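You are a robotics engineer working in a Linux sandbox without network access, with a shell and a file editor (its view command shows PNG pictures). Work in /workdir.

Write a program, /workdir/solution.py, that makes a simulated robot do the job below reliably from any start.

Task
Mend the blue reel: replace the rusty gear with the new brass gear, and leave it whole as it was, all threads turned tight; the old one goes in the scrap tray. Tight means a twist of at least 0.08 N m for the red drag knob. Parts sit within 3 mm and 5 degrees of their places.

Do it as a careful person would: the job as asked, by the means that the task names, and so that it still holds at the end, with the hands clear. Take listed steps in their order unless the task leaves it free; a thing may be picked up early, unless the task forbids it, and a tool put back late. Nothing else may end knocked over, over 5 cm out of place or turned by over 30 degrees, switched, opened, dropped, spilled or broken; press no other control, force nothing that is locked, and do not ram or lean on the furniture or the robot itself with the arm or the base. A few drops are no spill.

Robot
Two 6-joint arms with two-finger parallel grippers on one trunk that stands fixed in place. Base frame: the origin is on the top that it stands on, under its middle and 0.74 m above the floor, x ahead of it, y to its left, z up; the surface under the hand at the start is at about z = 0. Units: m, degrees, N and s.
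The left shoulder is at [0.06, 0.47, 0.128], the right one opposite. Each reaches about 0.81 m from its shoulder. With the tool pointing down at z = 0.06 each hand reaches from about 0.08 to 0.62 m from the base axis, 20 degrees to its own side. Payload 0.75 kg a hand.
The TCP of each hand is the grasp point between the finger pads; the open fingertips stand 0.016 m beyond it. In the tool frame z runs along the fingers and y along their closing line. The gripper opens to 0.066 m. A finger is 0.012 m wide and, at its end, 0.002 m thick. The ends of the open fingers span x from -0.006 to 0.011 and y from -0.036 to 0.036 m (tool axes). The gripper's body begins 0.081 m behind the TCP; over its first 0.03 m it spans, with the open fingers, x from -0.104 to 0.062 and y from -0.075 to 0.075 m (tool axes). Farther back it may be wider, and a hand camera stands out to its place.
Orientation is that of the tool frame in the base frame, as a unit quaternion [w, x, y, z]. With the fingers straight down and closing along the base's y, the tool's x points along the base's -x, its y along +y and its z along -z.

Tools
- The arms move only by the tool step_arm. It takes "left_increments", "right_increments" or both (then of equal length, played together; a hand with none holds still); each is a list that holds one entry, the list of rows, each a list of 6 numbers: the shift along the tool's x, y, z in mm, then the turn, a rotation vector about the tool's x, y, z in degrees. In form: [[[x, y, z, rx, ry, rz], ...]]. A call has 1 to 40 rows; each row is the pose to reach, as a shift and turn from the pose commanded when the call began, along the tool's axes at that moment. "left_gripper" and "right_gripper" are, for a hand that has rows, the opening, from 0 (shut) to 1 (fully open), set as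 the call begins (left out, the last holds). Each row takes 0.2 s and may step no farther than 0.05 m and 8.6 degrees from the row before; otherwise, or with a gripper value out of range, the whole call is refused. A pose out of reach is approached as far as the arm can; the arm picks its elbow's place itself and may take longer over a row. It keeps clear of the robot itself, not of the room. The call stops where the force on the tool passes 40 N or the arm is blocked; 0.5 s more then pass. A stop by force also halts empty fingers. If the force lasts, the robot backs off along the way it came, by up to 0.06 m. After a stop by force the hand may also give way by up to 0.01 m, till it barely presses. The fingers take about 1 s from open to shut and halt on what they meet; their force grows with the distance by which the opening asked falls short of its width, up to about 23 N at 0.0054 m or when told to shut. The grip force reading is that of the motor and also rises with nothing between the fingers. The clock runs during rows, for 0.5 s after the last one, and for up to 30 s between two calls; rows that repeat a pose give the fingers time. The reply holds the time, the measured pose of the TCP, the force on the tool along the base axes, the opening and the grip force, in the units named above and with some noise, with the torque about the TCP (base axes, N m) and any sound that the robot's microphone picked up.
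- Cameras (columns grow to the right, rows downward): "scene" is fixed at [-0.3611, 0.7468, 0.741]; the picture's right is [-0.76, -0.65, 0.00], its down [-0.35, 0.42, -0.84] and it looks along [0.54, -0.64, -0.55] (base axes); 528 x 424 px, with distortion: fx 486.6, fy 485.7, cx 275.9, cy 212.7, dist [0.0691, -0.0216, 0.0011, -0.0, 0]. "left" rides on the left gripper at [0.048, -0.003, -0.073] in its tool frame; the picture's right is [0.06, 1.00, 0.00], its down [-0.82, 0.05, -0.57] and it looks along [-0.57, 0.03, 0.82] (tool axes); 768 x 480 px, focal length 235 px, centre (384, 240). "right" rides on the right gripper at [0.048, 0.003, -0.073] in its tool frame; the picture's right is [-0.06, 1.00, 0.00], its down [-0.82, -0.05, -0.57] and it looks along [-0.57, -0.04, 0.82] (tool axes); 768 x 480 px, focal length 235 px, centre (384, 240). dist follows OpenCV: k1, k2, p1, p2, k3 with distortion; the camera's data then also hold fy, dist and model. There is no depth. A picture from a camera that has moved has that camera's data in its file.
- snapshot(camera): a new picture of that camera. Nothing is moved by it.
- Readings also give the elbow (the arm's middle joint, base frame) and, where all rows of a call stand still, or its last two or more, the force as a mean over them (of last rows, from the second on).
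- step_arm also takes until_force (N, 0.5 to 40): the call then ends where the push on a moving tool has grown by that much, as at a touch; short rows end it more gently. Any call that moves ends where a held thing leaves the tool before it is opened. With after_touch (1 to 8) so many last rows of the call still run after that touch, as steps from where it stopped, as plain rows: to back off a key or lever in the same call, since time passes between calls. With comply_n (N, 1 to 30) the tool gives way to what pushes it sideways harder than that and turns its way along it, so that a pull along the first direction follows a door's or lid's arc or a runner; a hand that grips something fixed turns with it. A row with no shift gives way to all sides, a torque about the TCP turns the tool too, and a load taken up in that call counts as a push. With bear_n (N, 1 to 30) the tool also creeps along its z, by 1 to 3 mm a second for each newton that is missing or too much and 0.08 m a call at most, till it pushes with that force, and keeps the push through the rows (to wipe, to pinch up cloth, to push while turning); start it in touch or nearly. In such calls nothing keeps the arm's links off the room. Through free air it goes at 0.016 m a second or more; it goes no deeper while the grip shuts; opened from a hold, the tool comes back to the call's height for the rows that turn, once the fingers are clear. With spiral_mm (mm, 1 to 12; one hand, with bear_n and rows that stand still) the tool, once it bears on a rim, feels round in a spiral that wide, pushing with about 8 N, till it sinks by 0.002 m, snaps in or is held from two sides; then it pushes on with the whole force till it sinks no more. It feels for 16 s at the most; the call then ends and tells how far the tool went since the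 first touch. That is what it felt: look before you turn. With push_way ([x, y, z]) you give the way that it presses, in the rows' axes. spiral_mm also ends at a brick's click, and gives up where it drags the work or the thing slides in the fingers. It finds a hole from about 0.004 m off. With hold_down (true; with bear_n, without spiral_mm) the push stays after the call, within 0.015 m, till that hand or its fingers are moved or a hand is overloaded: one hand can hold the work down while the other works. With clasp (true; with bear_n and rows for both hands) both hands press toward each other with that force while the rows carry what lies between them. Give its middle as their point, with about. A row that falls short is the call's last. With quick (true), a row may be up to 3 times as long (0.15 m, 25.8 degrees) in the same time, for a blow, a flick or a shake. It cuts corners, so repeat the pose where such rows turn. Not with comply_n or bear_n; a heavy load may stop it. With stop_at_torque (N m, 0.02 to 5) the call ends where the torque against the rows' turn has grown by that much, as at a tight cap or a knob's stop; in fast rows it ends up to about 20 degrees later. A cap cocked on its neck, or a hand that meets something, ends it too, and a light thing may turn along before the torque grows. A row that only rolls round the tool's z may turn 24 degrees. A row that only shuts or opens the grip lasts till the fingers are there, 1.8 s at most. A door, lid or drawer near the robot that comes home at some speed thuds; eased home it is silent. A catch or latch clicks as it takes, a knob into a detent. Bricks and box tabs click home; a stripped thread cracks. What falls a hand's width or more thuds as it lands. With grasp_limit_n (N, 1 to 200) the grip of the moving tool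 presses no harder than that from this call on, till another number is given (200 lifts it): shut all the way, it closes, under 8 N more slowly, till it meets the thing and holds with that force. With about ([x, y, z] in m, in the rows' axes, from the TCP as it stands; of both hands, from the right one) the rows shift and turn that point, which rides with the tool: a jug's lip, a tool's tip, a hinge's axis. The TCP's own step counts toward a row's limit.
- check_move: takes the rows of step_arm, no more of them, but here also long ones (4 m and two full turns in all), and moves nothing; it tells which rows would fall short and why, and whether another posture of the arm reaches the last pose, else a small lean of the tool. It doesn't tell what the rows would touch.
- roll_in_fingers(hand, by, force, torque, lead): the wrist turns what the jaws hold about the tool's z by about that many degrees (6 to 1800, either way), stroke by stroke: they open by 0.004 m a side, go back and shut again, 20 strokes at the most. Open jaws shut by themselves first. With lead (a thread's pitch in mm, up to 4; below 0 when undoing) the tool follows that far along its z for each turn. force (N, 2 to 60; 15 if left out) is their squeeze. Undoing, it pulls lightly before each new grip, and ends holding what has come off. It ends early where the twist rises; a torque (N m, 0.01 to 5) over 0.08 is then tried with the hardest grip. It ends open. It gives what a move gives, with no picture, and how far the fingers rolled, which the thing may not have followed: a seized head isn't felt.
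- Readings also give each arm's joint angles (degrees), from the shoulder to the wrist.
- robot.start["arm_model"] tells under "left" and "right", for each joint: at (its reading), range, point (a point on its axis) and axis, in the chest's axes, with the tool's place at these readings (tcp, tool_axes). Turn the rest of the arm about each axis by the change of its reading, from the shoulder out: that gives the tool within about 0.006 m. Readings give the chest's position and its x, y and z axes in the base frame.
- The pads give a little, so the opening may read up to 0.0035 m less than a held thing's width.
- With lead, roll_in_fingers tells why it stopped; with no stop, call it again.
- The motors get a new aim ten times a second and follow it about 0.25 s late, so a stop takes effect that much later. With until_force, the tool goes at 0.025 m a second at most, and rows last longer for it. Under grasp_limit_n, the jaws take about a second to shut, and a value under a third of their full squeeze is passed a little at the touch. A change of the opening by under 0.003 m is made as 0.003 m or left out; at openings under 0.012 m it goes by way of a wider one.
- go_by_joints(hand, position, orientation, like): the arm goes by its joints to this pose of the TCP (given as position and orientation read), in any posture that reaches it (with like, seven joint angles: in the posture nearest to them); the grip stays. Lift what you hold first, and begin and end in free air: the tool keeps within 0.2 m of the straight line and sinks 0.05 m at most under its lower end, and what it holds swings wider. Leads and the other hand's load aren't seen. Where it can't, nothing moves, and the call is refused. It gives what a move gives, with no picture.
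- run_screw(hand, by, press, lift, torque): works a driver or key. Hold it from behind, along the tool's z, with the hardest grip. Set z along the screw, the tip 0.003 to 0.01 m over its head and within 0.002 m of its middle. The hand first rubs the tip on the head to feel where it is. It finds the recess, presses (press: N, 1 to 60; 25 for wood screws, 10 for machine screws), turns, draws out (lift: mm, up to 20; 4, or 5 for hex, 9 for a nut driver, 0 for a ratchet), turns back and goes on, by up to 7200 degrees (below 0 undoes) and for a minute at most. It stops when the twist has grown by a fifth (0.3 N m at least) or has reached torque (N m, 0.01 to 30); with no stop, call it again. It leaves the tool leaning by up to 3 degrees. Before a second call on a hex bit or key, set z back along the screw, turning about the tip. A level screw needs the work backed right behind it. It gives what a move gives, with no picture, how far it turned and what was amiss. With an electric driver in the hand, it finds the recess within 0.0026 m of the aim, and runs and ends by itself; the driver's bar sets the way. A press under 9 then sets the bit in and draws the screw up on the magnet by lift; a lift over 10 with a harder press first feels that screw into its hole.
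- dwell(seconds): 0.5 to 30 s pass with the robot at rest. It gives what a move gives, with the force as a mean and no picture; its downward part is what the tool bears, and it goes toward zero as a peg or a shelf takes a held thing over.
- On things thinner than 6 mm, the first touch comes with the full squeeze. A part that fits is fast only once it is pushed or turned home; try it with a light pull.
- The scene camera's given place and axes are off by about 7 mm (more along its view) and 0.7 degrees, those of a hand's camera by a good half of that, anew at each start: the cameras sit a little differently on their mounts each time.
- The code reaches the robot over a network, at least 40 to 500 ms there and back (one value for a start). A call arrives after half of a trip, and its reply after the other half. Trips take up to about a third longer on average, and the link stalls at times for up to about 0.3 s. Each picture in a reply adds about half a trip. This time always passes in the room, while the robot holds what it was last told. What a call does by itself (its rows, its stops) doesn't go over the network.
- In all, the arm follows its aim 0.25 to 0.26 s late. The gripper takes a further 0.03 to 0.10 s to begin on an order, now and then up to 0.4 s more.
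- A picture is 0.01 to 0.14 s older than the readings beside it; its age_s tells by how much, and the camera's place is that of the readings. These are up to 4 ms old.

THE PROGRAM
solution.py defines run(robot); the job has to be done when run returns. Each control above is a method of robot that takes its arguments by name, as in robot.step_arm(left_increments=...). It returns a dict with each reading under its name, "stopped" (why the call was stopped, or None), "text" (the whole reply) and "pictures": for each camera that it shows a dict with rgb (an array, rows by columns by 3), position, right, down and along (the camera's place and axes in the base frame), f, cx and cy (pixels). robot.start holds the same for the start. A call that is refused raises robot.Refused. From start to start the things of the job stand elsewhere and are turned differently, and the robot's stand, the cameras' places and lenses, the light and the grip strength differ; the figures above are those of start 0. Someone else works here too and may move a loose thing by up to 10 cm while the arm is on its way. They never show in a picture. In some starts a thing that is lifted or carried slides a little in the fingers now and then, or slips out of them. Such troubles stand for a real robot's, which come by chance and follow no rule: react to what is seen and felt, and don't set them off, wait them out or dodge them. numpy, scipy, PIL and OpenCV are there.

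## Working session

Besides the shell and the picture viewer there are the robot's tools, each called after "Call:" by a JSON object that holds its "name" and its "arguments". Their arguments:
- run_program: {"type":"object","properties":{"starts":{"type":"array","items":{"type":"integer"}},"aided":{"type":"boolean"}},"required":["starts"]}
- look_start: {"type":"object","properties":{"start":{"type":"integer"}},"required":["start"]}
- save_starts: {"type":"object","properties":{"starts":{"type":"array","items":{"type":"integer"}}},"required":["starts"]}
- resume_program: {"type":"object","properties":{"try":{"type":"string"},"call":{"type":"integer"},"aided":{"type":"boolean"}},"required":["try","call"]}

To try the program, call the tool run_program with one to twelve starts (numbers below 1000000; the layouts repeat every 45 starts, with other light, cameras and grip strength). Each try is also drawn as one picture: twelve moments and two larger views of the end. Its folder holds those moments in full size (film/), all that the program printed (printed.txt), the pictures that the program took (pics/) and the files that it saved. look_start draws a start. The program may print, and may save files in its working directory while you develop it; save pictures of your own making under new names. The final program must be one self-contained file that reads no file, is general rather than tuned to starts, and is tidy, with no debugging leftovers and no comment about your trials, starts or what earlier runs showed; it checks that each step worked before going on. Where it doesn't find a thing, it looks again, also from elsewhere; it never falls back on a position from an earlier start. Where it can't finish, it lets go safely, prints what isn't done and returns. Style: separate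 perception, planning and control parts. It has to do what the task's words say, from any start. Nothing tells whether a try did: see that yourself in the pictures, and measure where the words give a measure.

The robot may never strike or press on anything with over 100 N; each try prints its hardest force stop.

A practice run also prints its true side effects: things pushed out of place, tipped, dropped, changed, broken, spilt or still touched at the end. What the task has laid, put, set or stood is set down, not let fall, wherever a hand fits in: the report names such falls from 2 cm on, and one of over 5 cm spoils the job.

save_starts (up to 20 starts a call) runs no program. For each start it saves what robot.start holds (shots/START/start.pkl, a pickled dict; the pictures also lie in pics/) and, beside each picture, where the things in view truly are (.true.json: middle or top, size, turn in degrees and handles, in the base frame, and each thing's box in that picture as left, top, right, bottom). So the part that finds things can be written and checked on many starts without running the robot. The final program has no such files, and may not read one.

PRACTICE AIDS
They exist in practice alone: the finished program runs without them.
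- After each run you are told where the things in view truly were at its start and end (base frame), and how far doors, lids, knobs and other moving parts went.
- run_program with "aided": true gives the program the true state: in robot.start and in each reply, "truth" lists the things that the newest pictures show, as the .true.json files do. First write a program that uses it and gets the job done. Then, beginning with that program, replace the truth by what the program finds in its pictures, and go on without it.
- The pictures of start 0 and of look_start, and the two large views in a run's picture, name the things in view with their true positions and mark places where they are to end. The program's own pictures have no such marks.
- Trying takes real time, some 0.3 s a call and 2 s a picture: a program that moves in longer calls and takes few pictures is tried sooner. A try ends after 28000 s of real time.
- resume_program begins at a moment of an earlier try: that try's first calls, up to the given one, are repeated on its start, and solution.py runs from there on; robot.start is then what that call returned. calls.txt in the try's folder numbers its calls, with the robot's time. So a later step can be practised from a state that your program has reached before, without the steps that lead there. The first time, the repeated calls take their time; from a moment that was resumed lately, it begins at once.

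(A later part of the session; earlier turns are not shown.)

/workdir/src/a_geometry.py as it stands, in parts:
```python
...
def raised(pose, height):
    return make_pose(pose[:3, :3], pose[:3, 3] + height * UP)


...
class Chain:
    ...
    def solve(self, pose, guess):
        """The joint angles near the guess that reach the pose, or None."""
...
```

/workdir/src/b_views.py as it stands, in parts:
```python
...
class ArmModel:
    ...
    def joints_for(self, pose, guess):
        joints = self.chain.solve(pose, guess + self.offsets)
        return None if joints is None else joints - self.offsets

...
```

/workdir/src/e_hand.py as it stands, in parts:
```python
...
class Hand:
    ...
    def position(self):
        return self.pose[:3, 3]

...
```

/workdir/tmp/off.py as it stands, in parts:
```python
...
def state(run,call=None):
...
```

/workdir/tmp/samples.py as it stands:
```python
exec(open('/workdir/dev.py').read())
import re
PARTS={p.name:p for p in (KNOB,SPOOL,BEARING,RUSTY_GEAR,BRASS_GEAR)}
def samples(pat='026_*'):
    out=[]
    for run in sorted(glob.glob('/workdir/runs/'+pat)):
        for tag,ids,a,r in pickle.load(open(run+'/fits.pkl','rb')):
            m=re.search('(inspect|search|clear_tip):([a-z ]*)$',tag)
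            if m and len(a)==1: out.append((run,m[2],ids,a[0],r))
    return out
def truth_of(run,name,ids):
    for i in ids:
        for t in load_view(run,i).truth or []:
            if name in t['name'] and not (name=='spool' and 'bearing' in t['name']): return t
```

```bash
cd /workdir; cat src/g_job.py; cat tracer.py; cat sabotage.py
```

```text
# =============================================================================
# The job
# =============================================================================

OLD_PARTS = (RUSTY_GEAR, BEARING, SPOOL, KNOB)
NEW_PARTS = (BRASS_GEAR, BEARING, SPOOL, KNOB)


class Repair:
    """The stages of the job. Each looks how things stand, so it can be begun again after a trouble."""

    ATTEMPTS, REPEATS = 12, 3

    def __init__(self, robot):
        self.places = {}
        self.right, self.left = Worker(robot, 'right', self.places), Worker(robot, 'left', self.places)
        self.busy = self.left

    def use(self, worker):
        """Go on with this hand; the other one is parked first."""
        if worker is not self.busy:
            self.busy.rest()
            self.busy = worker
        return worker

    def locate(self, part):
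        """The hand that knows or finds where the part lies."""
        for worker in sorted((self.right, self.left), key=lambda one: one is not self.busy):
            if part not in self.places:
                self.use(worker).search(part)
        if part not in self.places:
            raise Trouble(f'the {part.name} is not to be seen')
        return self.right if self.places[part].side == 'right' else self.left

    def fetch(self, part):
        """The hand that has picked the part up so that it can go onto the shaft; it is taken anew as need be."""
        for _ in range(6):
            worker = self.use(self.locate(part))
            worker.see_reel()
            if worker.pick_up(part):
                return worker
            worker.put_aside()
        raise Trouble(f'the {part.name} cannot be stood up')

    def survey(self):
        if self.right.bench is None:
            self.use(self.right).survey()
        if self.right.tray is None:
            self.use(self.right).see_tray()
        self.use(self.left).survey(self.right)
        foot = self.left.spot(BRASS_GEAR, self.left.bench.views)
        if foot is not None:
            self.places[BRASS_GEAR] = Place(upright(foot), 'left')

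    def unscrew_knob(self):
        right = self.use(self.right)
        if right.see_reel().count == WHOLE:
            right.unscrew_knob()
            if right.see_reel().lift < THREAD - 1.5 * MM:
                raise Trouble('the drag knob has not come loose')

    def strip_reel(self):
        while True:
            count = self.use(self.right).see_reel().count
            for part in OLD_PARTS[max(count, 1):]:
                self.locate(part)
            if count <= 1:
                return
            self.use(self.right).take_from_shaft(OLD_PARTS[count - 1])
            self.right.put_aside()

    def scrap_rusty_gear(self):
        if self.use(self.right).see_reel().count == 0 and self.locate(RUSTY_GEAR) is self.left:
            self.fetch(RUSTY_GEAR).put_on_shaft()       # the left hand cannot reach the tray
        right = self.use(self.right)
        right.see_tray()
        if RUSTY_GEAR in self.places:
            self.fetch(RUSTY_GEAR)
        else:
            right.take_from_shaft(RUSTY_GEAR)
        right.put_in_tray()

    def build_reel(self):
        while (count := self.use(self.right).see_reel().count) < WHOLE:
            self.fetch(NEW_PARTS[count]).put_on_shaft()

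    def screw_knob_tight(self):
        self.build_reel()
        right = self.right
        right.run_knob_down()
        if right.see_reel().lift > 2 * MM:
            raise Trouble('the drag knob has not gone all the way down')
        if not right.tighten_knob():
            raise Trouble('the drag knob is not tight yet')
        if right.see_reel().count < WHOLE:
            raise Trouble('the drag knob is not on the reel')

    def persist(self, stage):
        """Do a stage, beginning it again after each trouble unless that keeps coming back; returns whether it got done."""
        troubles = []
        while len(troubles) < self.ATTEMPTS and max(map(troubles.count, troubles), default=0) < self.REPEATS:
            try:
                if troubles:
                    self.busy.recover()
                stage()
                return True
            except (Trouble, ValueError, cv2.error) as trouble:
                print(f'Trouble: {trouble}.')
                troubles.append(str(trouble))
        return False

    def withdraw(self):
        """Leave the work with empty hands clear of everything."""
        if self.busy.load or self.busy.reel is None:
            self.busy.recover()
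        self.busy.rest()


def run(robot):
    repair = Repair(robot)
    stages = [('find the reel', repair.survey),
              ('unscrew the drag knob', repair.unscrew_knob),
              ('take the reel apart', repair.strip_reel),
              ('put the rusty gear in the scrap tray', repair.scrap_rusty_gear),
              ('put the reel together with the brass gear', repair.build_reel),
              ('turn the drag knob tight', repair.screw_knob_tight)]
    while stages and repair.persist(stages[0][1]):
        stages.pop(0)
    repair.persist(repair.withdraw)
    print('Not done: ' + '; '.join(name for name, _ in stages) + '.' if stages else 'The reel is mended.')
# development wrapper: logs what the program does, keeps checkpoints, resumes from them
import pickle,time,traceback,functools,glob,os,json,shutil,resource
for f in sorted(glob.glob('/workdir/src/[a-y]_*.py')): exec(compile(open(f).read(),f,'exec'))
exec(open('/workdir/ckpt.py').read())
np.set_printoptions(precision=4,suppress=True,linewidth=220)
class T: f=None; nviews=0; stack=[]; clock=0; calls=0; fits=[]; extra={}; job=None; stage=None; truth={}; hook=None
def L(*a): print(f'{T.clock:5.0f}',' '*len(T.stack),*a,file=T.f,flush=True)
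def short(x):
    if isinstance(x,Part): return x.name
    if isinstance(x,np.ndarray) and x.shape==(4,4): return f'{(x[:3,3]*1e3).round(1)} t{tilt_of(x):.1f}'
    if isinstance(x,np.ndarray) and x.shape==(3,): return str((x*1e3).round(1))
    if isinstance(x,(float,np.floating)): return '%.4g'%x
    if isinstance(x,tuple) and 0<len(x)<4 and not isinstance(x[0],(Ring,Flanks)): return '('+', '.join(map(short,x))+')'
    if isinstance(x,(bool,int,np.integer,np.bool_,str)) or x is None: return str(x)
    if type(x).__name__=='Tray': return f'tray {short(x.middle)} {x.angle}'
    return '.'
def checkpoint():
    if T.job is not None: save_state(f'ck/{T.calls}.pkl',dict(job=T.job,stage=T.stage,nviews=T.nviews))
def wrap(owner,name,after=None,head=True):
    if not (hasattr(owner,name) if owner else name in globals()): return
    fn=getattr(owner,name) if owner else globals()[name]
    @functools.wraps(fn)
    def g(*a,**k):
        if head and not T.stack: checkpoint()
        if head: L('>',name,*[s for s in map(short,a) if s!='.'],f'#{T.calls}' if not T.stack else '')
        T.stack.append(name+(':'+a[1].name if len(a)>1 and isinstance(a[1],Part) else ''))
        try: r=fn(*a,**k)
        except Trouble as e:
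            T.stack.pop()
            if not getattr(e,'told',0): L('!!',name,e); e.told=1
            raise
        except BaseException: T.stack.pop(); raise
        T.stack.pop()
        if after: L('<',name,after(r,*a))
        return r
    setattr(owner,name,g) if owner else globals().__setitem__(name,g)
_note=Hand.note
def note(s,r):
    _note(s,r); T.clock=r.get('clock',T.clock)
    if r.get('stopped'): L('STOP',r['stopped'],short(s.position),'gap',s.gap)
    snd=[l for l in r.get('text','').split('\n') if any(w in l.lower() for w in ('sound','heard','thud','click','crack','short','clear of'))]
    if snd and T.clock: L('SOUND',[x[:120] for x in snd])
Hand.note=note
def look(s):
    r=s.robot.snapshot(camera=s.side); v=View(r['pictures'][s.side],s.joints).correct(s.model); v.id=T.nviews; T.nviews+=1
    v.tag=s.side+' '+'/'.join(T.stack); v.gap=s.gap; v.clock=T.clock; v.truth=r.get('truth'); save_view(v)
    for t in v.truth or []:
        if any(n in t['name'] for n in ('gear','spool','knob','tray','blue reel')) and 'bulk' not in t['name']:
            x=np.r_[np.array(t['centre'])*1e3,t['tilt']]; T.truth[t['name']]=t
            if np.abs(x-T.extra.get(t['name'],x+9)).max()>3: L('TRUE',t['name'],x); T.extra[t['name']]=x
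    return v
Hand.look=look
_binit=Bench.__init__
def binit(s,views,points): _binit(s,views,points); s.made_from=([v.id for v in views],points)
Bench.__init__=binit
def err(r,s,*p): return f'{short(s.position)} err {difference(s.pose,[x for x in p if isinstance(x,np.ndarray) and x.shape==(4,4)][-1])[:3].round(1)} gap {s.gap}'
for m in ('move','travel'): wrap(Hand,m,err,False)
wrap(Hand,'anchor',lambda r,s:s.aim_known,False)
wrap(Hand,'set_gap',lambda r,s,*a:f'{s.gap} {short(s.position)}',False)
wrap(Hand,'roll_by',lambda r,s,*a:f'{r} j7 {s.joints[5]:.0f} twist {s.twist:.3f} gap {s.gap} {short(s.position)}',False)
wrap(Hand,'dip',lambda r,s,c,t:f'stays {(r-t[2])*1e3:.1f} off {((apply(s.pose,c)-t)*1e3).round(1)[:2]}',False)
wrap(Hand,'line_up',lambda r,s,*a:'',False)
def fitlog(r,o,v,*a): T.fits.append(('/'.join(T.stack),[x.id for x in v],a,r)); return f'views {[x.id for x in v]} from {short(a[0])} -> {short(r)}'
_fit=fit_outlines
wrap(None,'fit_outlines',fitlog,False); _wfit=fit_outlines
def fit_outlines(*a,**k): return (_fit if T.stack and T.stack[-1].startswith('fit_any_pose') else _wfit)(*a,**k)
wrap(None,'search_outlines',fitlog,False)
wrap(None,'fit_any_pose',lambda r,p,v,c:fitlog(r,p,v,c)+f' middle {short(p.middle(r[0]))}',False)
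wrap(None,'calibrate',lambda r,m,v:f'{len(r)} {m.errors.round(1)}',False)
wrap(None,'choose_grasp',lambda r,h,room,part,pose,*a:'none' if r is None else f'{short(r)} pitch {pitch_of(pose,r[0]):.0f} room {1e3*room.clearance(way_in(grasp_pose(part,pose,*r),hand_hull(2*part.radius+TIGHT_SPARE,0.012),HOVER)):.0f}',False)
wrap(None,'choose_place',lambda r,h,room,part,leans,*a:'none' if r is None else f'{short(r)} leans {leans} room {1e3*room.clearance(apply(grasp_pose(part,upright(r[0]),r[1],max(leans)),hand_hull(part.opening))):.0f}',False)
wrap(None,'read_reel',lambda r,*a:r and f'count {r.count} tip {short(r.tip)} axis {short(r.axis)} lift {r.lift*1e3:.1f}',False)
wrap(Bench,'find_cradle',lambda r,*a:r.angle,False)
wrap(Hand,'feel_way',lambda r,*a:r,False)
wrap(Bench,'find_tray',lambda r,*a:short(r),False)
wrap(Bench,'new_things',lambda r,s,v,*a:f'views {[x.id for x in v]} '+' '.join(short(x) for x in r),False)
for m,f in list(vars(Worker).items()):
    if callable(f) and m not in ('__init__','look_from','room','check_grip','holding','holds','let_go','view_reel','look_round','take_knob','likely_places','known_things','travel','free_room','plan_grasp'):
        wrap(Worker,m,(lambda r,s,*a:f'held {short(s.held)} lean {s.held_lean:.0f}') if m in ('grip','see_held') else None)
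class Counted:
    def __init__(s,r): s.r=r; s.start=r.start; s.Refused=r.Refused
    def __getattr__(s,n):
        def g(**k):
            if T.hook: T.hook(s,n,k)
            T.calls+=1; return getattr(s.r,n)(**k)
        return g
_run=run; _init=Repair.__init__; _persist=Repair.persist
def init(s,r):
    if T.job is None: _init(s,r)
    else: s.__dict__.update(T.job.__dict__)
    T.job=s
def persist(s,stage):
    if T.extra.get('skip') and stage.__name__!=T.stage: return True
    T.extra['skip']=False; T.stage=stage.__name__; L('=====',T.stage); return _persist(s,stage)
Repair.__init__=init; Repair.persist=persist
def run(robot):
    T.f=open('log.txt','w'); T.nviews=0; T.fits=[]; T.stack=[]; T.extra={}; T.job=None; T.calls=0; T.hook=None; t0=time.time()
    robot=Counted(robot); os.makedirs('ck',exist_ok=True); os.makedirs('views',exist_ok=True)
    pickle.dump({k:x for k,x in robot.start.items() if k!='pictures'},open('start.pkl','wb'))
    try:
        script=None
        if 'arm_model' not in robot.start or robot.start.get('clock',1)>0:
            how=json.load(open('/workdir/resume.json')); src='/workdir/runs/'+how['try']; script=how.get('script')
            st=load_state(src,how['call'],robot,copy=True); T.job,T.stage,T.nviews=st['job'],st['stage'],st['nviews']; T.calls=how['call']
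            for w in (T.job.left,T.job.right):
                if w.bench: w.room=Room(w.bench); w.free_room()
            shutil.copy(src+'/start.pkl','start.pkl'); T.extra['skip']=True
        elif os.path.exists('/workdir/sabotage.py'): exec(open('/workdir/sabotage.py').read(),globals(),dict(robot=robot))
        if script: globals().update(robot=robot,job=T.job); exec(open('/workdir/'+script).read(),globals())
        else: _run(robot)
    except BaseException: L(traceback.format_exc()); print('FAILED',T.clock,traceback.format_exc().splitlines()[-1])
    T.stack=[]; checkpoint()
    L('done real',round(time.time()-t0),'cpu',round(time.process_time()),'views',T.nviews,'calls',T.calls,'MB',resource.getrusage(0).ru_maxrss//1024)
    pickle.dump(T.fits,open('fits.pkl','wb'))
def setup(robot):
    rng=np.random.default_rng(int(abs(np.sum(robot.start['right_position']+robot.start['left_position']+robot.start['right_force']))*1e4))
    off=[(p,ph) for p in (KNOB,SPOOL,BEARING,RUSTY_GEAR) for ph in ('shaft','over','over','away') if (p,ph)!=(KNOB,'shaft')]
    on=[(p,ph) for p in (KNOB,SPOOL,BEARING,BRASS_GEAR,BRASS_GEAR) for ph in ('lift','back','back','tip')]
    plan={off[rng.integers(len(off))],on[rng.integers(len(on))]}; L('PLAN',[(p.name,ph) for p,ph in plan])
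    def drop(w,why,lift=0):
        h=w.hand; plan.discard((w.load,why)); L('SABOTAGE',w.load.name,why,short(h.position)); h.set_gap(h.gap+0.008); h.set_gap(0)
        if lift: h.move(raised(h.pose,lift))
        raise Trouble('sabotage')
    travel=Worker.travel; see=Worker.see_held; grip=Worker.grip
    def t(s,pose,height=None):
        away=any(x.startswith('set_down') for x in T.stack)
        for ph in (('over','away') if away else ('lift','back')):
            if s.load and (s.load,ph) in plan:
                h=s.hand; route=h.route(pose); P=[h.model.tool(j)[:3,3] for j in route]
                ok=[i for i,p in enumerate(P) if {'over':span(p,s.tip)<0.05,'lift':span(p,P[0])<0.02}.get(ph,span(p,s.tip)>0.05 and p[2]>0.15)]
                if ok: h.play(route[:ok[rng.integers(len(ok))]+1]); drop(s,ph)
        return travel(s,pose,height)
    def g(s,part,*a):
        grip(s,part,*a)
        if (part,'shaft') in plan and T.stack[0].startswith('take_from'):
            s.hand.move(raised(s.hand.pose,rng.uniform(0.01,0.04))); drop(s,'shaft',0.012)
    def sh(s):
        r=see(s)
        if (s.load,'tip') in plan:
            a=rng.uniform(0,6.3); d=rng.uniform(0.001,0.005)
            s.hand.move(s.holding(np.zeros(3),s.tip+[d*np.cos(a),d*np.sin(a),0.008],s.hand.pose[:3,:3])); drop(s,'tip')
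        return r
    Worker.travel=t; Worker.see_held=sh; Worker.grip=g
setup(robot)
```

```bash
cd /workdir; W=170 tmp/ev 028_start78 0 99999 | head -120
```

```text
 0 ===== survey
 6 TRUE brass gear [364. 56. 6. 0.]
 6 TRUE gold spool [155. -50. 133. 0.]
 6 TRUE red drag knob [155. -50. 169. 0.]
 6 TRUE scrap tray [163. -266. 11. 0.]
 9 TRUE blue reel [169. -29. 91. 0.]
 122 ===== unscrew_knob
 251 TRUE red drag knob [155. -50. 175. 0.]
 254 ===== strip_reel
 259 < grip held [1.6 0.3 15.9] t179.9 lean 0
 260 < choose_place ([48. -230. 6.], 90) leans {np.float64(0.0)} room 27
 260 > set_down [48. -230. 6.] 90 0 
 263 SABOTAGE drag knob over [153.9 -56.4 251.9]
 264 SOUND ['heard: thud']
 266 !! set_down sabotage
 266 > recover #116
 270 > orbit [160.9 -53.2 203.5] 
 279 TRUE red drag knob [63. -127. 10. 0.]
 293 < fit_any_pose views [30, 31, 32, 33] from [160.9 -53.2 184.5] -> ([171. -71.9 184.8] t75.4, 0.102) middle [175.7 -79.8 187.2]
 308 > search drag knob #137
 355 < new_things views [37, 38, 39, 40, 41, 42, 43, 44, 45, 46, 47] [70.7 -124.7 5.6]
 355 > orbit [70.7 -124.7 39.3] 
 396 < fit_any_pose views [48, 49, 50, 51] from [70.7 -124.7 20.3] -> ([67.8 -128.5 4.7] t1.6, 0.4866) middle [67.9 -128.7 14.2]
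 396 < choose_grasp (208.7, 0) pitch 0 room 2
 426 < grip held [1.6 0.1 49.4] t179.9 lean 0
 430 < choose_place ([48. -218. 6.], 75) leans {np.float64(0.0)} room 23
 430 > set_down [48. -218. 6.] 75 0 
 449 TRUE spool bearing [155. -50. 125. 0.]
 449 TRUE gold spool [46. -219. 26. 0.]
 449 TRUE rusty gear [155. -50. 116. 0.]
 458 < grip held [1.2 0.6 17.8] t179.8 lean 0
 461 < choose_place ([288. -254. 6.], 90) leans {np.float64(0.0)} room 24
 461 > set_down [288. -254. 6.] 90 0 
 483 TRUE spool bearing [284. -250. 4. 0.]
 485 ===== scrap_rusty_gear
 518 < grip held [1.4 -0.3 16.3] t179.8 lean 0
 521 < choose_grasp (12.53, 0) pitch 0 room 25
 521 > set_down [165. -268. 10.] 12.53 0 
 538 TRUE rusty gear [161. -265. 10. 0.]
 557 ===== build_reel
 582 < choose_grasp (-63.94, 22) pitch 0 room 11
 602 < grip held [5. -0.9 18.5] t157.7 lean 22
 606 SABOTAGE brass gear lift [349.6 70.4 250.4]
 608 SOUND ['heard: thud']
 610 !! thread_on sabotage
 610 > recover #286
 620 TRUE brass gear [327. 50. 6. 180.]
 623 > search brass gear #294
 669 < new_things views [81, 82, 83, 84, 85, 86, 87, 88, 89, 90, 91] [333.6 46.7 9.3] [203.3 -22.9 29.9] [218. -46.9 5.2] [198.3 -62.9 43.2] [232.2 -44.8 45.7]
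 669 > orbit [333.6 46.7 26.8] 
 720 < fit_any_pose views [92, 93, 94, 95] from [333.6 46.7 14.8] -> ([334.6 44.4 16.2] t174.3, 0.5123) middle [335.2 44.4 10.8]
 720 < choose_grasp (-22.1, 24) pitch 175 room 23
 748 < choose_grasp (-22.1, 24) pitch 175 room 23
 766 < grip held [-0.4 0.5 7.3] t18.7 lean 199
 767 < choose_place ([336. -542. 6.], -15) leans {np.float64(48.0), -36} room 27
 767 > set_down [336. -542. 6.] -15 48 
 781 !! move the right hand cannot go straight to [0.328 -0.54 0.07]
 781 > recover #350
 786 < choose_place ([408. -566. 6.], -15) leans {np.float64(48.0), -36} room 47
 786 > set_down [408. -566. 6.] -15 48 
 811 TRUE brass gear [412. -561. 6. 180.]
 814 > search brass gear #369
 814 > orbit [408.3 -565.8 26.8] 
 853 < fit_any_pose views [102, 103, 104, 105] from [408.3 -565.8 14.8] -> ([411.2 -568. 14.3] t178.4, 0.5278) middle [411.3 -567.9 8.8]
 853 < choose_grasp (16.41, -36) pitch 178 room 22
 880 < choose_grasp (16.41, -36) pitch 178 room 22
 899 < grip held [3.5 0.2 8.] t37.5 lean 142
 901 < choose_place ([408. -566. 6.], -15) leans {np.float64(48.0), -36} room 48
 901 > set_down [408. -566. 6.] -15 48 
 919 > search brass gear #409
 919 > orbit [408.1 -566.6 26.8] 
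 932 TRUE brass gear [409. -554. 12. 90.]
 957 < fit_any_pose views [109, 110, 111, 112] from [408.1 -566.6 14.8] -> ([403.2 -559. 14.8] t90.5, 0.4406) middle [408.5 -560.5 14.8]
 957 < choose_grasp (-14.55, -27) pitch 91 room 27
 984 < choose_grasp (-14.55, -27) pitch 91 room 27
 1000 < grip held [5.5 0.2 11.] t116.4 lean 64
 1002 < choose_place ([420. -566. 6.], -15) leans {np.float64(48.0), 0} room 41
 1002 > set_down [420. -566. 6.] -15 48 
 1020 > search brass gear #447
 1020 > orbit [418.6 -565.7 26.8] 
 1032 TRUE brass gear [419. -559. 6. 0.]
 1066 < fit_any_pose views [116, 117, 118, 119] from [418.6 -565.7 14.8] -> ([418.2 -566.2 3.7] t3.7, 0.5161) middle [418. -566.5 9.2]
 1066 < choose_grasp (-15.09, 0) pitch 0 room 39
 1098 < choose_grasp (-15.09, 0) pitch 0 room 39
 1114 < grip held [0.6 -0.1 17.8] t179.6 lean 0
 1122 STOP stopped in row 22 (right hand): the held thing left the tool [404.9 -266.2 302.6] gap 0.0
 1122 SOUND ['heard: thud']
 1122 !! travel the right arm was stopped: stopped in row 22 (right hand): the held thing left the tool
 1122 > recover #480
 1123 SOUND ['heard: thud, thud']
 1130 TRUE brass gear [728. 2231. -734. 180.]
 1133 > search brass gear #488
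 1133 > orbit [404.2 -266.7 26.8] 
 1179 < fit_any_pose views [126, 127, 128, 129] from [404.2 -266.7 14.8] -> ([394. -246. 16.] t99.0, 0.1956) middle [396.5 -241.2 15.1]
 1235 < new_things views [130, 131, 132, 133, 134, 135, 136, 137, 138, 139, 140] [206. -59.3 70.6] [227.2 -52. 42.] [179.5 -86.2 103.1]
 1235 > orbit [160.5 -53.8 131.7] 
 1267 < fit_any_pose views [141, 142, 143, 144] from [160.5 -53.8 119.7] -> ([162.7 -45.3 114.8] t88.1, 0.2098) middle [157.5 -47.1 115.]
 1267 > orbit [-8. -16. 26.8] 
 1292 > search brass gear #539
 1292 > orbit [349.3 67.1 17.7] 
 1332 < fit_any_pose views [145, 146, 147, 148] from [349.3 67.1 5.7] -> ([366.2 66.4 19.7] t119.7, 0.09932) middle [368.1 62. 17.]
 1395 < new_things views [149, 150, 151, 152, 153, 154, 155, 156, 157, 158, 159] [210.1 -22.8 4.] [204. -47.2 65.1] [211.8 -52.4 11.9] [155. -57. 56.]
 1395 > orbit [210.1 -22.8 17.7] 
 1425 < fit_any_pose views [160, 161, 162, 163] from [210.1 -22.8 5.7] -> ([188. -22.4 15.8] t73.3, 0.2231) middle [186.7 -27.5 17.4]
 1425 > orbit [211.8 -52.4 27.9] 
 1484 < fit_any_pose views [164, 165, 166, 167] from [211.8 -52.4 15.9] -> ([198.2 -50.4 19.8] t84.3, 0.1885) middle [192.7 -50.7 20.3]
 1484 > orbit [155. -57. 57.9] 
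 1545 < fit_any_pose views [168, 169, 170, 171] from [155. -57. 45.9] -> ([156. -35.7 37.3] t77.8, 0.2346) middle [158.4 -30.9 38.5]
 1545 > orbit [157.3 -52.5 123.9] 
 1595 < fit_any_pose views [172, 173, 174, 175] from [157.3 -52.5 111.9] -> ([166.7 -73.4 108.5] t72.7, 0.196) middle [171.3 -75.9 110.2]
 1595 > recover #632
 1630 > search brass gear #643
 1676 < new_things views [179, 180, 181, 182, 183, 184, 185, 186, 187, 188, 189] [204.9 -20.9 27.9] [198.3 -64.7 43.8] [228.7 -49.4 40.4] [145.2 -6.9 9.2]
 1676 > orbit [204.9 -20.9 35.7] 
 1709 < fit_any_pose views [190, 191, 192, 193] from [204.9 -20.9 23.7] -> ([190.8 -30.2 31.3] t85.8, 0.2658) middle [191.3 -24.8 31.7]
 1709 > orbit [198.3 -64.7 65.7] 
 1759 < fit_any_pose views [194, 195, 196, 197] from [198.3 -64.7 53.7] -> ([192.5 -72. 54.5] t82.7, 0.2282) middle [198. -71.9 55.2]
 1759 > orbit [145.2 -6.9 26.8] 
 1820 < fit_any_pose views [198, 199, 200, 201] from [145.2 -6.9 14.8] -> ([147.6 -34.4 20.2] t57.6, 0.1707) middle [143.1 -33.4 23.1]
 1820 > orbit [160.2 -54.1 131.7] 
```

```bash
cd /workdir; W=200 tmp/lt 028_start78 1820 99999 | grep -E "STOP|!!|=====|recover|done" | head -20; echo; W=200 tmp/lt 028_start78 766 790; echo; W=170 tmp/ev 028_start82 250 99999 | head -70
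```

```text
 2006 STOP stopped in row 3 (left hand): the force on the tool passed its limit at 40 N (the readings are from after the stop) [253.2 -65.1 100.5] gap 0.0659
 2006 !! travel the left arm was stopped: stopped in row 3 (left hand): the force on the tool passed its limit at 40 N (the readings are from after the stop)
 2006 > recover #765
 2369 STOP stopped in row 3 (left hand): the force on the tool passed its limit at 40 N (the readings are from after the stop) [253.1 -63.3 95.7] gap 0.0659
 2369 !! travel the left arm was stopped: stopped in row 3 (left hand): the force on the tool passed its limit at 40 N (the readings are from after the stop)
 2369 > recover #893
 2703 STOP stopped in row 3 (left hand): the force on the tool passed its limit at 40 N (the readings are from after the stop) [227.8 -62.5 142.9] gap 0.0659
 2703 !! travel the left arm was stopped: stopped in row 3 (left hand): the force on the tool passed its limit at 40 N (the readings are from after the stop)
 2703 ===== withdraw
 2703 > recover #1012
 2716 done real 4691 cpu 433 views 307 calls 1019 MB 511

 766 < grip held [-0.4 0.5 7.3] t18.7 lean 199
 767 < move [308.3 55.7 76.8] err [-0.8 1. -0.9] gap 0.023
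 767 > put_aside #346
 767 < choose_place ([336. -542. 6.], -15) leans {np.float64(48.0), -36} room 27
 767 > set_down [336. -542. 6.] -15 48 
 781 < travel [327.4 -540.4 86.2] err [-0.3 -0.2 0.1] gap 0.023
 781 !! move the right hand cannot go straight to [0.328 -0.54 0.07]
 781 > recover #350
 786 > put_aside 
 786 < choose_place ([408. -566. 6.], -15) leans {np.float64(48.0), -36} room 47
 786 > set_down [408. -566. 6.] -15 48 

 260 TRUE red drag knob [155. -50. 175. 0.]
 264 ===== strip_reel
 270 < grip held [1.3 -0.1 14.6] t179.8 lean 0
 272 < choose_place ([264.1 -265.9 2.], 45) leans {np.float64(0.0)} room 24
 272 > set_down [264.1 -265.9 2.] 45 0 
 274 SABOTAGE drag knob over [160.1 -52.5 249.9]
 276 SOUND ['heard: thud']
 278 !! set_down sabotage
 278 > recover #111
 283 > orbit [160.9 -52.4 199.5] 
 292 TRUE red drag knob [-49. -76. 10. 0.]
 318 < fit_any_pose views [30, 31, 32, 33] from [160.9 -52.4 180.5] -> ([178.4 -56.1 182.1] t49.2, 0.09201) middle [185.6 -55.7 188.3]
 336 > search drag knob #133
 387 < new_things views [37, 38, 39, 40, 41, 42, 43, 44, 45, 46, 47] [-38.8 -76.3 7.5]
 387 > orbit [-38.8 -76.3 35.2] 
 430 < fit_any_pose views [48, 49, 50, 51] from [-38.8 -76.3 16.2] -> ([-43.7 -77.3 2.4] t1.1, 0.4964) middle [-43.5 -77.3 11.9]
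 430 < choose_grasp none
 430 > orbit [-44. -78. 35.2] 
 476 < fit_any_pose views [52, 53, 54, 55] from [-44. -78. 16.2] -> ([-43.6 -77. 2.2] t1.1, 0.5016) middle [-43.6 -77.2 11.7]
 476 < choose_grasp none
 488 > search drag knob #185
 538 < new_things views [56, 57, 58, 59, 60, 61, 62, 63, 64, 65, 66] 
 538 > recover #208
 562 > search drag knob #219
 611 < new_things views [70, 71, 72, 73, 74, 75, 76, 77, 78, 79, 80] [-38.9 -76.4 6.9]
 611 > orbit [-38.9 -76.4 35.2] 
 656 < fit_any_pose views [81, 82, 83, 84] from [-38.9 -76.4 16.2] -> ([-43.6 -77. 1.9] t1.1, 0.5079) middle [-43.6 -77.2 11.4]
 656 < choose_grasp none
 656 > orbit [-44. -78. 35.2] 
 701 < fit_any_pose views [85, 86, 87, 88] from [-44. -78. 16.2] -> ([-43.6 -77.2 2.] t1.8, 0.5) middle [-43.6 -77.5 11.5]
 701 < choose_grasp none
 714 > search drag knob #271
 763 < new_things views [89, 90, 91, 92, 93, 94, 95, 96, 97, 98, 99] 
 763 > recover #293
 788 > search drag knob #304
 838 < new_things views [103, 104, 105, 106, 107, 108, 109, 110, 111, 112, 113] [-38.8 -76.4 7.1]
 838 > orbit [-38.8 -76.4 35.2] 
 884 < fit_any_pose views [114, 115, 116, 117] from [-38.8 -76.4 16.2] -> ([-43.9 -77. 1.] t1.1, 0.51) middle [-43.8 -77.2 10.5]
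 884 < choose_grasp none
 884 > orbit [-44. -78. 35.2] 
 927 < fit_any_pose views [118, 119, 120, 121] from [-44. -78. 16.2] -> ([-43.6 -77. 1.8] t1.1, 0.4999) middle [-43.6 -77.1 11.3]
 927 < choose_grasp none
 940 > search drag knob #356
 990 < new_things views [122, 123, 124, 125, 126, 127, 128, 129, 130, 131, 132] 
 990 ===== withdraw
 990 > recover #379
```

```bash
cd /workdir; ls runs | tail -30; cat runs/028_start79/*.txt | head -5; ls runs/028_start79; for n in 77 78 79 80 81 82 83 84 85; do echo $n $(grep -c "!!" runs/028_start$n/log.txt) $(tail -1 runs/028_start$n/log.txt); done; grep -h "held thing left" runs/02[4-8]*/log.txt | grep STOP | cut -c1-140
```

```text
025_start56
025_start57
025_start59
025_start89
026_start60
026_start61
026_start62
026_start63
026_start64
026_start65
026_start66
026_start67
027_start68
027_start69
027_start70
027_start71
027_start72
027_start73
027_start74
027_start75
027_start76
028_start77
028_start78
028_start79
028_start80
028_start81
028_start82
028_start83
028_start84
028_start85
1 1.0 s go_by_joints
2 3.2 s step_arm
3 4.4 s go_by_joints
4 7.7 s step_arm
5 8.1 s snapshot
calls.txt
ck
film
film.png
fits.pkl
log.txt
pics
printed.txt
solution.py
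start.pkl
views
77 2 1144 done real 2008 cpu 67 views 124 calls 559 MB 514
78 7 2716 done real 4691 cpu 433 views 307 calls 1019 MB 511
79 3 1409 done real 2396 cpu 99 views 141 calls 621 MB 489
80 3 1804 done real 3498 cpu 207 views 175 calls 717 MB 473
81 2 948 done real 1753 cpu 62 views 104 calls 510 MB 495
82 1 1005 done real 1629 cpu 107 views 133 calls 384 MB 502
83 6 2026 done real 3778 cpu 225 views 196 calls 854 MB 464
84 2 1357 done real 2393 cpu 107 views 145 calls 631 MB 509
85 3 1401 done real 2650 cpu 105 views 158 calls 697 MB 524
  542     STOP stopped in row 6 (right hand): the held thing left the tool; the commanded pose is now the measured one
  466    STOP stopped in row 3 (right hand): the held thing left the tool; the commanded pose is now the measured one
  337    STOP stopped in row 7 (right hand): the held thing left the tool; the commanded pose is now the measured one
  299   STOP stopped in row 1 (right hand): the held thing left the tool; the commanded pose is now the measured one
  594    STOP stopped in row 8 (left hand): the held thing left the tool; the commanded pose is now the measured one [ 58.9  78.5 243. ] gap
  576    STOP stopped in row 6 (right hand): the held thing left the tool; the commanded pose is now the measured one [177.4 -63.6 253.8] ga
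  519   STOP stopped in row 4 (left hand): the held thing left the tool; the commanded pose is now the measured one [304.8 222.6  88.6] gap 
  348    STOP stopped in row 6 (right hand): the held thing left the tool; the commanded pose is now the measured one [156.  -49.1 167.8] ga
  387    STOP stopped in row 8 (right hand): the held thing left the tool; the commanded pose is now the measured one [155.5 -51.  191.6] ga
  393     STOP stopped in row 10 (right hand): the held thing left the tool; the commanded pose is now the measured one [ 260.6 -228.4  274.
 1068     STOP stopped in row 19 (right hand): the held thing left the tool; the commanded pose is now the measured one [ 258.7 -165.9  256.
  344     STOP stopped in row 1 (right hand): the held thing left the tool; the commanded pose is now the measured one [154.3 -47.8 211.5] g
 1122     STOP stopped in row 22 (right hand): the held thing left the tool; the commanded pose is now the measured one [ 404.9 -266.2  302.
 1074    STOP stopped in row 4 (right hand): the held thing left the tool; the commanded pose is now the measured one [ 218.3 -293.2  113.6]
 1062    STOP stopped in row 4 (right hand): the held thing left the tool; the commanded pose is now the measured one [ 302.1 -140.9   72.4]
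```

```bash
cd /workdir; cat tmp/off.py; cat tmp/ed.py; cat tmp/cover.py | head -40
```

```text
exec(open('/workdir/tmp/samples.py').read())
class Stub:
    class Refused(Exception): pass
    def check_move(s,**k): return {'text':''}
def state(run,call=None):
    run='/workdir/runs/'+run
    if call is None: call=max(int(f[:-4]) for f in os.listdir(run+'/ck'))
    job=load_state(run,call,Stub())['job']
    for w in (job.right,job.left):
        if w.bench:
            w.room=Room(w.bench)
            if not hasattr(w,'cradle'): w.cradle=w.bench.find_cradle(w.tip); w.failed=[]
            w.free_room()
    return job
def after(run,call=60): return state(run,min(c for c in (int(f[:-4]) for f in os.listdir(f'/workdir/runs/{run}/ck')) if c>=call))
def sub(f,a,b):
    f='/workdir/'+f; s=open(f).read(); assert s.count(a)==1,(f,a[:70],s.count(a)); open(f,'w').write(s.replace(a,b))
def between(f,a,b,new):
    f='/workdir/'+f; s=open(f).read(); i=s.index(a); j=s.index(b,i+1) if b else len(s); open(f,'w').write(s[:i]+new+s[j:])
G='src/a_geometry.py'; V='src/b_views.py'; P='src/c_parts.py'; T='src/c_table.py'; D='src/d_plan.py'; H='src/e_hand.py'; W='src/f_worker.py'; J='src/g_job.py'
import os; os.environ['OMP_NUM_THREADS']=os.environ['OPENBLAS_NUM_THREADS']='1'
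exec(open('/workdir/tmp/off.py').read())
from multiprocessing import Pool
n=int(sys.argv[1]); part=PARTS[sys.argv[2]]
job=state(f'027_start{n}',min(c for c in (int(f[:-4]) for f in os.listdir(f'/workdir/runs/027_start{n}/ck')) if c>60))
job.places.clear(); job.places[SPOOL]=Place(upright([0.3,-0.6,0]),'right')
Hand.can_go_to=Hand.can_reach
def cell(xy):
    out=''
    for w in (job.right,job.left):
        p=w.tip+np.r_[xy,0]*MM; p[2]=w.tip[2]-0.12; fl=w.cradle.floor_under(p,w.tip[2]-0.17); pose=upright(np.r_[p[:2],fl]); w.free_room()
        if w.cradle.distance(part.middle(pose),fl+0.005)<part.radius-0.002: return '#'
        g=w.plan_grasp(part,pose)
        if g: return w.hand.side[0] if w.room.clearance(way_in(grasp_pose(part,pose,*g),hand_hull(2*part.radius+TIGHT_SPARE,.012),HOVER))<0.003 else w.hand.side[0].upper()
    return '.'
xs=[140,120,100,88,79,58,40,20,0,-20,-40,-58,-79,-100,-120]; ys=[130,110,89,68,56,45,20,0,-20,-45,-56,-68,-89,-110,-130]
with Pool(4) as P: r=P.map(cell,[(x,y) for x in xs for y in ys])
print('    ',''.join(f'{y:5}' for y in ys))
for i,x in enumerate(xs): print(f'{x:4}',''.join(f'{c:>5}' for c in r[i*len(ys):(i+1)*len(ys)]))
```

```bash
cd /workdir; W=170 tmp/ev 028_start83 250 99999 | grep -v -E "orbit|choose_grasp" | head -70; echo; W=170 tmp/ev 028_start80 250 99999 | grep -v -E "orbit" | head -70
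```

```text
 264 TRUE red drag knob [155. -50. 175. 0.]
 268 ===== strip_reel
 274 < grip held [1.4 -0.1 17.2] t179.8 lean 0
 276 < choose_place ([264.1 -169.9 4.], 45) leans {np.float64(0.0)} room 23
 276 > set_down [264.1 -169.9 4.] 45 0 
 298 TRUE red drag knob [264. -176. 10. 0.]
 307 < grip held [1. -0.1 48.7] t179.7 lean 0
 311 < choose_place ([240.1 -265.9 4.], 45) leans {np.float64(0.0)} room 46
 311 > set_down [240.1 -265.9 4.] 45 0 
 332 TRUE spool bearing [155. -49. 125. 0.]
 332 TRUE gold spool [238. -272. 26. 0.]
 332 TRUE rusty gear [155. -49. 116. 0.]
 342 < grip held [1.1 0.6 16.1] t179.8 lean 0
 345 < choose_place ([216.1 -349.9 4.], 45) leans {np.float64(0.0)} room 23
 345 > set_down [216.1 -349.9 4.] 45 0 
 348 SABOTAGE bearing over [158.5 -52.1 253.3]
 349 SOUND ['heard: thud, thud']
 351 !! set_down sabotage
 351 > recover #153
 366 TRUE spool bearing [320. -340. 4. 0.]
 384 < fit_any_pose views [36, 37, 38, 39] from [152.1 -44.5 174.4] -> ([156.9 -48.6 161.2] t89.4, 0.185) middle [152.9 -48.9 161.2]
 410 > search bearing #174
 459 < new_things views [43, 44, 45, 46, 47, 48, 49, 50, 51, 52, 53] [202.5 -51.4 74.7] [322.8 -333.3 3.1] [190. -56.8 44.2] [199.8 -10. 28.] [222.7 -41.9 41.2]
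 512 < fit_any_pose views [54, 55, 56, 57] from [322.8 -333.3 10.2] -> ([321.9 -334. 1.4] t3.1, 0.4302) middle [321.9 -333.8 5.4]
 512 ===== scrap_rusty_gear
 575 < grip held [1. -0.4 16.8] t179.9 lean 0
 578 > set_down [102. -250. 8.] 9.212 0 
 597 TRUE rusty gear [99. -253. 10. 0.]
 618 ===== build_reel
 676 < grip held [3.7 -0.5 20.1] t157.6 lean 22
 683 TRUE brass gear [155. -47. 197. 0.]
 685 SABOTAGE brass gear tip [168.6 -47.4 197.9]
 688 !! thread_on sabotage
 688 > recover #294
 719 < fit_any_pose views [79, 80, 81, 82] from [169.3 -47.3 175.2] -> ([166.9 -59.4 160.6] t55.6, 0.1668) middle [169.6 -55.7 163.7]
 750 > search brass gear #317
 799 < new_things views [86, 87, 88, 89, 90, 91, 92, 93, 94, 95, 96] [294.8 -194.7 5.3] [202.9 -50.8 73.3] [290.5 -149.7 -0.1] [203.4 -3.2 1.3]
 847 < fit_any_pose views [97, 98, 99, 100] from [294.8 -194.7 12.7] -> ([292. -166.1 3.3] t44.4, 0.1444) middle [289. -168.5 7.2]
 895 < fit_any_pose views [101, 102, 103, 104] from [290.5 -149.7 12.7] -> ([279.7 -157.3 11.6] t173.7, 0.5272) middle [280. -157.8 6.1]
 937 STOP stopped in row 5 (right hand): the force on the tool passed its limit at 40 N (the readings are from after the stop) [281.4 -156.2 22.] gap 0.033
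 937 !! move the right arm was stopped: stopped in row 5 (right hand): the force on the tool passed its limit at 40 N (the readings are from after the stop)
 937 > recover #381
 955 > search brass gear #393
 1006 < fit_any_pose views [111, 112, 113, 114] from [280. -157.8 12.7] -> ([279.8 -156.9 11.8] t175.0, 0.5361) middle [279.8 -157.4 6.3]
 1060 < grip held [-0.2 1.7 7.9] t20.1 lean 201
 1062 STOP stopped in row 4 (right hand): the held thing left the tool [302.1 -140.9 72.4] gap 0.0
 1062 !! move the right arm was stopped: stopped in row 4 (right hand): the held thing left the tool
 1062 > recover #427
 1073 TRUE brass gear [300. -151. 6. 180.]
 1073 TRUE red drag knob [288. -197. 10. 0.]
 1077 > search brass gear #436
 1121 < fit_any_pose views [121, 122, 123, 124] from [300.4 -144.2 12.7] -> ([299.1 -144.8 11.8] t178.6, 0.5048) middle [299.1 -144.9 6.3]
 1162 < grip held [3.5 -0.3 6.2] t18.8 lean 161
 1164 < choose_place ([336.1 -541.9 4.], -15) leans {np.float64(48.0), -36} room 23
 1164 > set_down [336.1 -541.9 4.] -15 48 
 1180 !! move the right hand cannot go straight to [0.328 -0.54 0.07]
 1180 > recover #469
 1186 < choose_place ([276.1 -469.9 4.], -75) leans {np.float64(48.0), -36} room 16
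 1186 > set_down [276.1 -469.9 4.] -75 48 
 1216 TRUE brass gear [275. -490. 6. 180.]
 1221 > search brass gear #488
 1265 < fit_any_pose views [131, 132, 133, 134] from [274.9 -469.7 12.7] -> ([279.3 -484.3 13.8] t176.7, 0.4946) middle [279.5 -484. 8.3]
 1320 < grip held [-0.9 0.2 8.1] t50.4 lean -129
 1321 < choose_place ([336.1 -541.9 4.], -15) leans {48, np.float64(-36.0)} room 24
 1321 > set_down [336.1 -541.9 4.] -15 -36 
 1341 > search brass gear #529
 1355 TRUE brass gear [331. -543. 12. 90.]
 1390 < fit_any_pose views [138, 139, 140, 141] from [336.3 -541.2 12.7] -> ([342.1 -537.3 15.1] t92.0, 0.4338) middle [336.8 -535.8 14.9]
 1438 < grip held [-0.6 -0.1 13.1] t124.0 lean -56
 1440 < choose_place ([300.1 -529.9 4.], -15) leans {0, np.float64(-36.0)} room 45

 270 TRUE red drag knob [155. -50. 175. 0.]
 274 ===== strip_reel
 280 < grip held [1. -0.1 15.1] t179.7 lean 0
 282 < choose_place ([48.4 -217.8 5.8], 75) leans {np.float64(0.0)} room 23
 282 > set_down [48.4 -217.8 5.8] 75 0 
 305 TRUE red drag knob [44. -220. 10. 0.]
 315 < grip held [1.1 0.1 49.7] t180.0 lean 0
 317 SABOTAGE spool shaft [159.2 -49.9 178.4]
 322 !! take_from_shaft sabotage
 322 > recover #129
 375 < grip held [1.9 -0.1 50.] t179.8 lean 0
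 379 < choose_place ([228.4 -373.8 5.8], 0) leans {np.float64(0.0)} room 24
 379 > set_down [228.4 -373.8 5.8] 0 0 
 404 TRUE spool bearing [155. -50. 125. 0.]
 404 TRUE gold spool [220. -376. 26. 0.]
 404 TRUE rusty gear [155. -50. 116. 0.]
 415 < grip held [0.2 -0.1 16.3] t179.6 lean 0
 418 < choose_place ([48.4 -277.8 5.8], 90) leans {np.float64(0.0)} room 25
 418 > set_down [48.4 -277.8 5.8] 90 0 
 447 ===== scrap_rusty_gear
 453 TRUE spool bearing [43. -280. 4. 0.]
 483 < grip held [1.5 -0.4 17.5] t179.7 lean 0
 487 < choose_grasp (16.52, 0) pitch 0 room 26
 487 > set_down [165. -229. 9.8] 16.52 0 
 506 TRUE rusty gear [161. -228. 10. 0.]
 526 ===== build_reel
 555 < choose_grasp (-45.31, 22) pitch 0 room 33
 571 TRUE brass gear [321. 306. 6. 0.]
 581 !! grip the fingers do not hold the brass gear
 581 > recover #256
 601 > search brass gear #267
 656 < new_things views [66, 67, 68, 69, 70, 71, 72, 73, 74, 75, 76] [212.8 -51.8 66.6] [328.7 305.2 4.6] [197. -62. 46.4] [208.8 -10.1 6.3]
 708 < fit_any_pose views [77, 78, 79, 80] from [197. -62. 52.1] -> ([192.3 -69.5 36.8] t81.7, 0.2202) middle [197.7 -69.4 37.6]
 776 < fit_any_pose views [81, 82, 83, 84] from [208.8 -10.1 14.6] -> ([189.4 -29.5 22.7] t112.8, 0.1997) middle [190.8 -24.6 20.6]
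 844 < fit_any_pose views [85, 86, 87, 88] from [158.7 -51.1 118.1] -> ([166.7 -46.7 110.9] t66.8, 0.1967) middle [162.2 -44.4 113.1]
 866 > search brass gear #338
 904 < fit_any_pose views [89, 90, 91, 92] from [266. 262. 10.2] -> ([282.3 256.1 2.3] t140.5, 0.09887) middle [278.9 255.1 -2.]
 976 < new_things views [93, 94, 95, 96, 97, 98, 99, 100, 101, 102, 103] [208.6 -19. 10.3] [201.7 -45.9 67.6] [319.4 301.9 10.1] [216.8 -57.3 -2.5] [192.6 -23.3 37.4]
 1020 < fit_any_pose views [104, 105, 106, 107] from [208.6 -19. 20.5] -> ([186.5 -22.8 29.8] t82.9, 0.2375) middle [186.9 -28.2 30.5]
 1078 < fit_any_pose views [108, 109, 110, 111] from [319.4 301.9 10.2] -> ([320.9 304.4 1.4] t2.0, 0.5367) middle [321.1 304.5 6.9]
 1078 < choose_grasp (-32.41, 22) pitch 0 room 60
 1105 < choose_grasp (-32.41, 22) pitch 0 room 60
 1121 < grip held [4.2 -0.6 18.] t158.1 lean 22
 1124 SABOTAGE brass gear lift [301.7 319.6 81.6]
 1128 !! thread_on sabotage
 1128 > recover #422
 1140 TRUE brass gear [302. 319. 6. 0.]
 1144 > search brass gear #431
 1198 < new_things views [118, 119, 120, 121, 122, 123, 124, 125, 126, 127, 128] [210.5 -54.1 70.] [310. 328.5 -1.2] [211.9 -4.3 -15.6] [169.1 -74.1 85.8]
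 1248 < fit_any_pose views [129, 130, 131, 132] from [211.9 -4.3 14.6] -> ([232.4 -9. 16.7] t113.6, 0.1555) middle [237.5 -9.4 14.5]
 1294 < fit_any_pose views [133, 134, 135, 136] from [158.6 -51.2 118.1] -> ([154.7 -58.6 111.4] t76.3, 0.1948) middle [160. -58.2 112.7]
 1322 > search brass gear #483
 1361 < fit_any_pose views [137, 138, 139, 140] from [303.4 317.7 10.2] -> ([302.5 317.3 1.6] t0.2, 0.5074) middle [302.5 317.3 7.1]
 1361 < choose_grasp (-32.23, 22) pitch 0 room 40
 1386 < choose_grasp (-32.23, 22) pitch 0 room 40
 1403 < grip held [3.6 -0.6 17.7] t158.3 lean 22
 1411 TRUE brass gear [154. -48. 194. 0.]
 1443 TRUE brass gear [155. -50. 116. 0.]
 1469 < grip held [0.5 1.2 18.2] t179.4 lean 0
 1476 TRUE spool bearing [158. -51. 190. 0.]
 1499 TRUE spool bearing [155. -50. 125. 0.]
 1526 < grip held [0.9 2. 49.5] t179.9 lean 0
 1536 TRUE gold spool [156. -51. 214. 0.]
 1562 TRUE gold spool [155. -49. 133. 0.]
 1589 < grip held [1.5 0.5 14.9] t179.7 lean 0
 1596 TRUE red drag knob [157. -51. 196. 0.]
 1628 TRUE red drag knob [155. -50. 175. 0.]
 1632 ===== screw_knob_tight
 1756 STOP stopped in row 4 (right hand): the torque grew by the amount asked [158.7 -50.2 178.3] gap 0.0364
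 1769 TRUE red drag knob [155. -50. 169. 0.]
```

```bash
cd /workdir; W=190 tmp/lt 028_start80 555 584; echo; W=190 tmp/lt 028_start83 895 940; cat > tmp/x1.py <<'E'
exec(open('/workdir/tmp/off.py').read())
job=state('028_start78',350); h=job.right.hand
print(h.joints.round(1), h.chain.limits.T)
for z in (0.086,0.07,0.05,0.026):
    p=raised(h.pose,z-h.position[2]); print(z,h.solve(p), h.model.joints_for(p,h.joints))
E
python3 tmp/x1.py
```

```text
 555 < fit_outlines views [57, 58, 59] from [155.3 -49.6 171.7] t0.0 -> ([154.8 -49.4 171.7] t0.0, 0.5279)
 555 < fit_outlines views [57, 58, 59] from [154.8 -49.4 171.7] t0.0 -> ([155. -48.9 171.7] t0.0, 0.4162)
 555 < read_reel count 0 tip [155. -48.9 171.7] axis [154.8 -49.4 171.7] lift 0.0
 555 > pick_up brass gear #235
 555 < choose_grasp (-45.31, 22) pitch 0 room 33
 555 > examine brass gear [264.1 263.9 19.7] t158.0 
 566 < travel [295. 294.3 95.7] err [1. 0.8 1.] gap 0.066
 569 < move [233.5 234.9 93.7] err [-0.7 0.5 -1.1] gap 0.066
 571 < move [263.1 263.3 80.1] err [-1. -0.7 0.4] gap 0.066
 571 TRUE brass gear [321. 306. 6. 0.]
 571 < fit_outlines views [60, 61, 62] from [266. 262. 1.5] t0.0 -> ([265.7 264.2 1.] t0.0, 0.473)
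 571 < fit_outlines views [60, 61, 62] from [265.7 264.2 1.] t0.0 -> ([265.8 263.8 0.8] t2.2, 0.4741)
 573 < move [247.9 282.1 75.9] err [-0.1 0. 1.] gap 0.066
 576 < move [251.8 277.1 57.3] err [-1.2 -0.2 0.5] gap 0.0421
 578 < move [257.4 272. 38.2] err [-1.1 0.6 0.5] gap 0.0421
 578 < feel_way True
 578 > grip brass gear [265.7 264.2 1.] t0.0 -45.31 22 0.0022 
 580 < move [262.7 267. 19.1] err [-1. 0.8 -0.1] gap 0.0421
 581 !! grip the fingers do not hold the brass gear
 581 > recover #256

 895 < travel [319.2 -153.5 69.1] err [0.8 -1. -0.6] gap 0.066
 895 < fit_any_pose views [101, 102, 103, 104] from [290.5 -149.7 12.7] -> ([279.7 -157.3 11.6] t173.7, 0.5272) middle [280. -157.8 6.1]
 895 < choose_grasp (42.92, 0) pitch -179 room -0
 916 < travel [150.9 -45.4 207.3] err [-0.9 -0.5 1.9] gap 0.066
 920 < fit_outlines views [105, 106, 107] from [151.9 -44.9 170.4] t0.0 -> ([151.9 -45.5 170.4] t0.0, 0.5224)
 920 < fit_outlines views [105, 106, 107] from [151.9 -45.5 170.4] t0.0 -> ([152.7 -45. 170.4] t0.0, 0.3208)
 920 < read_reel count 0 tip [152.7 -45. 170.4] axis [151.9 -45.5 170.4] lift 0.0
 920 > pick_up brass gear #373
 920 < choose_grasp (42.92, 0) pitch -179 room -0
 927 < travel [281.4 -158.8 78.] err [0.4 -2.1 -0.6] gap 0.066
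 930 < move [280.8 -158.8 57.] err [-0.2 -1.3 -0.6] gap 0.033
 931 < move [280.7 -157.3 37.3] err [-0.3 -0.7 -1.3] gap 0.033
 931 < feel_way True
 931 > grip brass gear [279.7 -157.3 11.6] t173.7 42.92 0 0.0022 
 933 < move [281.5 -156.9 21.8] err [0.5 -0.3 3.1] gap 0.033
 935 < move [280.1 -155.9 21.6] err [-0.5 0.5 5.5] gap 0.033
 937 STOP stopped in row 5 (right hand): the force on the tool passed its limit at 40 N (the readings are from after the stop) [281.4 -156.2 22.] gap 0.033
 937 !! move the right arm was stopped: stopped in row 5 (right hand): the force on the tool passed its limit at 40 N (the readings are from after the stop)
 937 > recover #381
[-14.4 -29.4 160.9 -27.2   1.1  29.7] [[-175. -104.    2. -175. -105. -175.]
 [ 175.   70.  178.  175.  126.  175.]]
0.086 [-14.4358 -29.3634 160.9513 -29.2734   1.0479  31.8267] [-14.4358 -29.3634 160.9513 -29.2737   1.0479  31.827 ]
0.07 [-14.4385 -25.0853 162.6569   7.6206  -5.0907  -5.0446] None
0.05 [-14.438  -18.7612 164.4343   4.5741 -13.1797  -1.9645] None
0.026 [-14.4378  -9.7963 165.9382   3.7164 -23.6448  -1.0627] None
```

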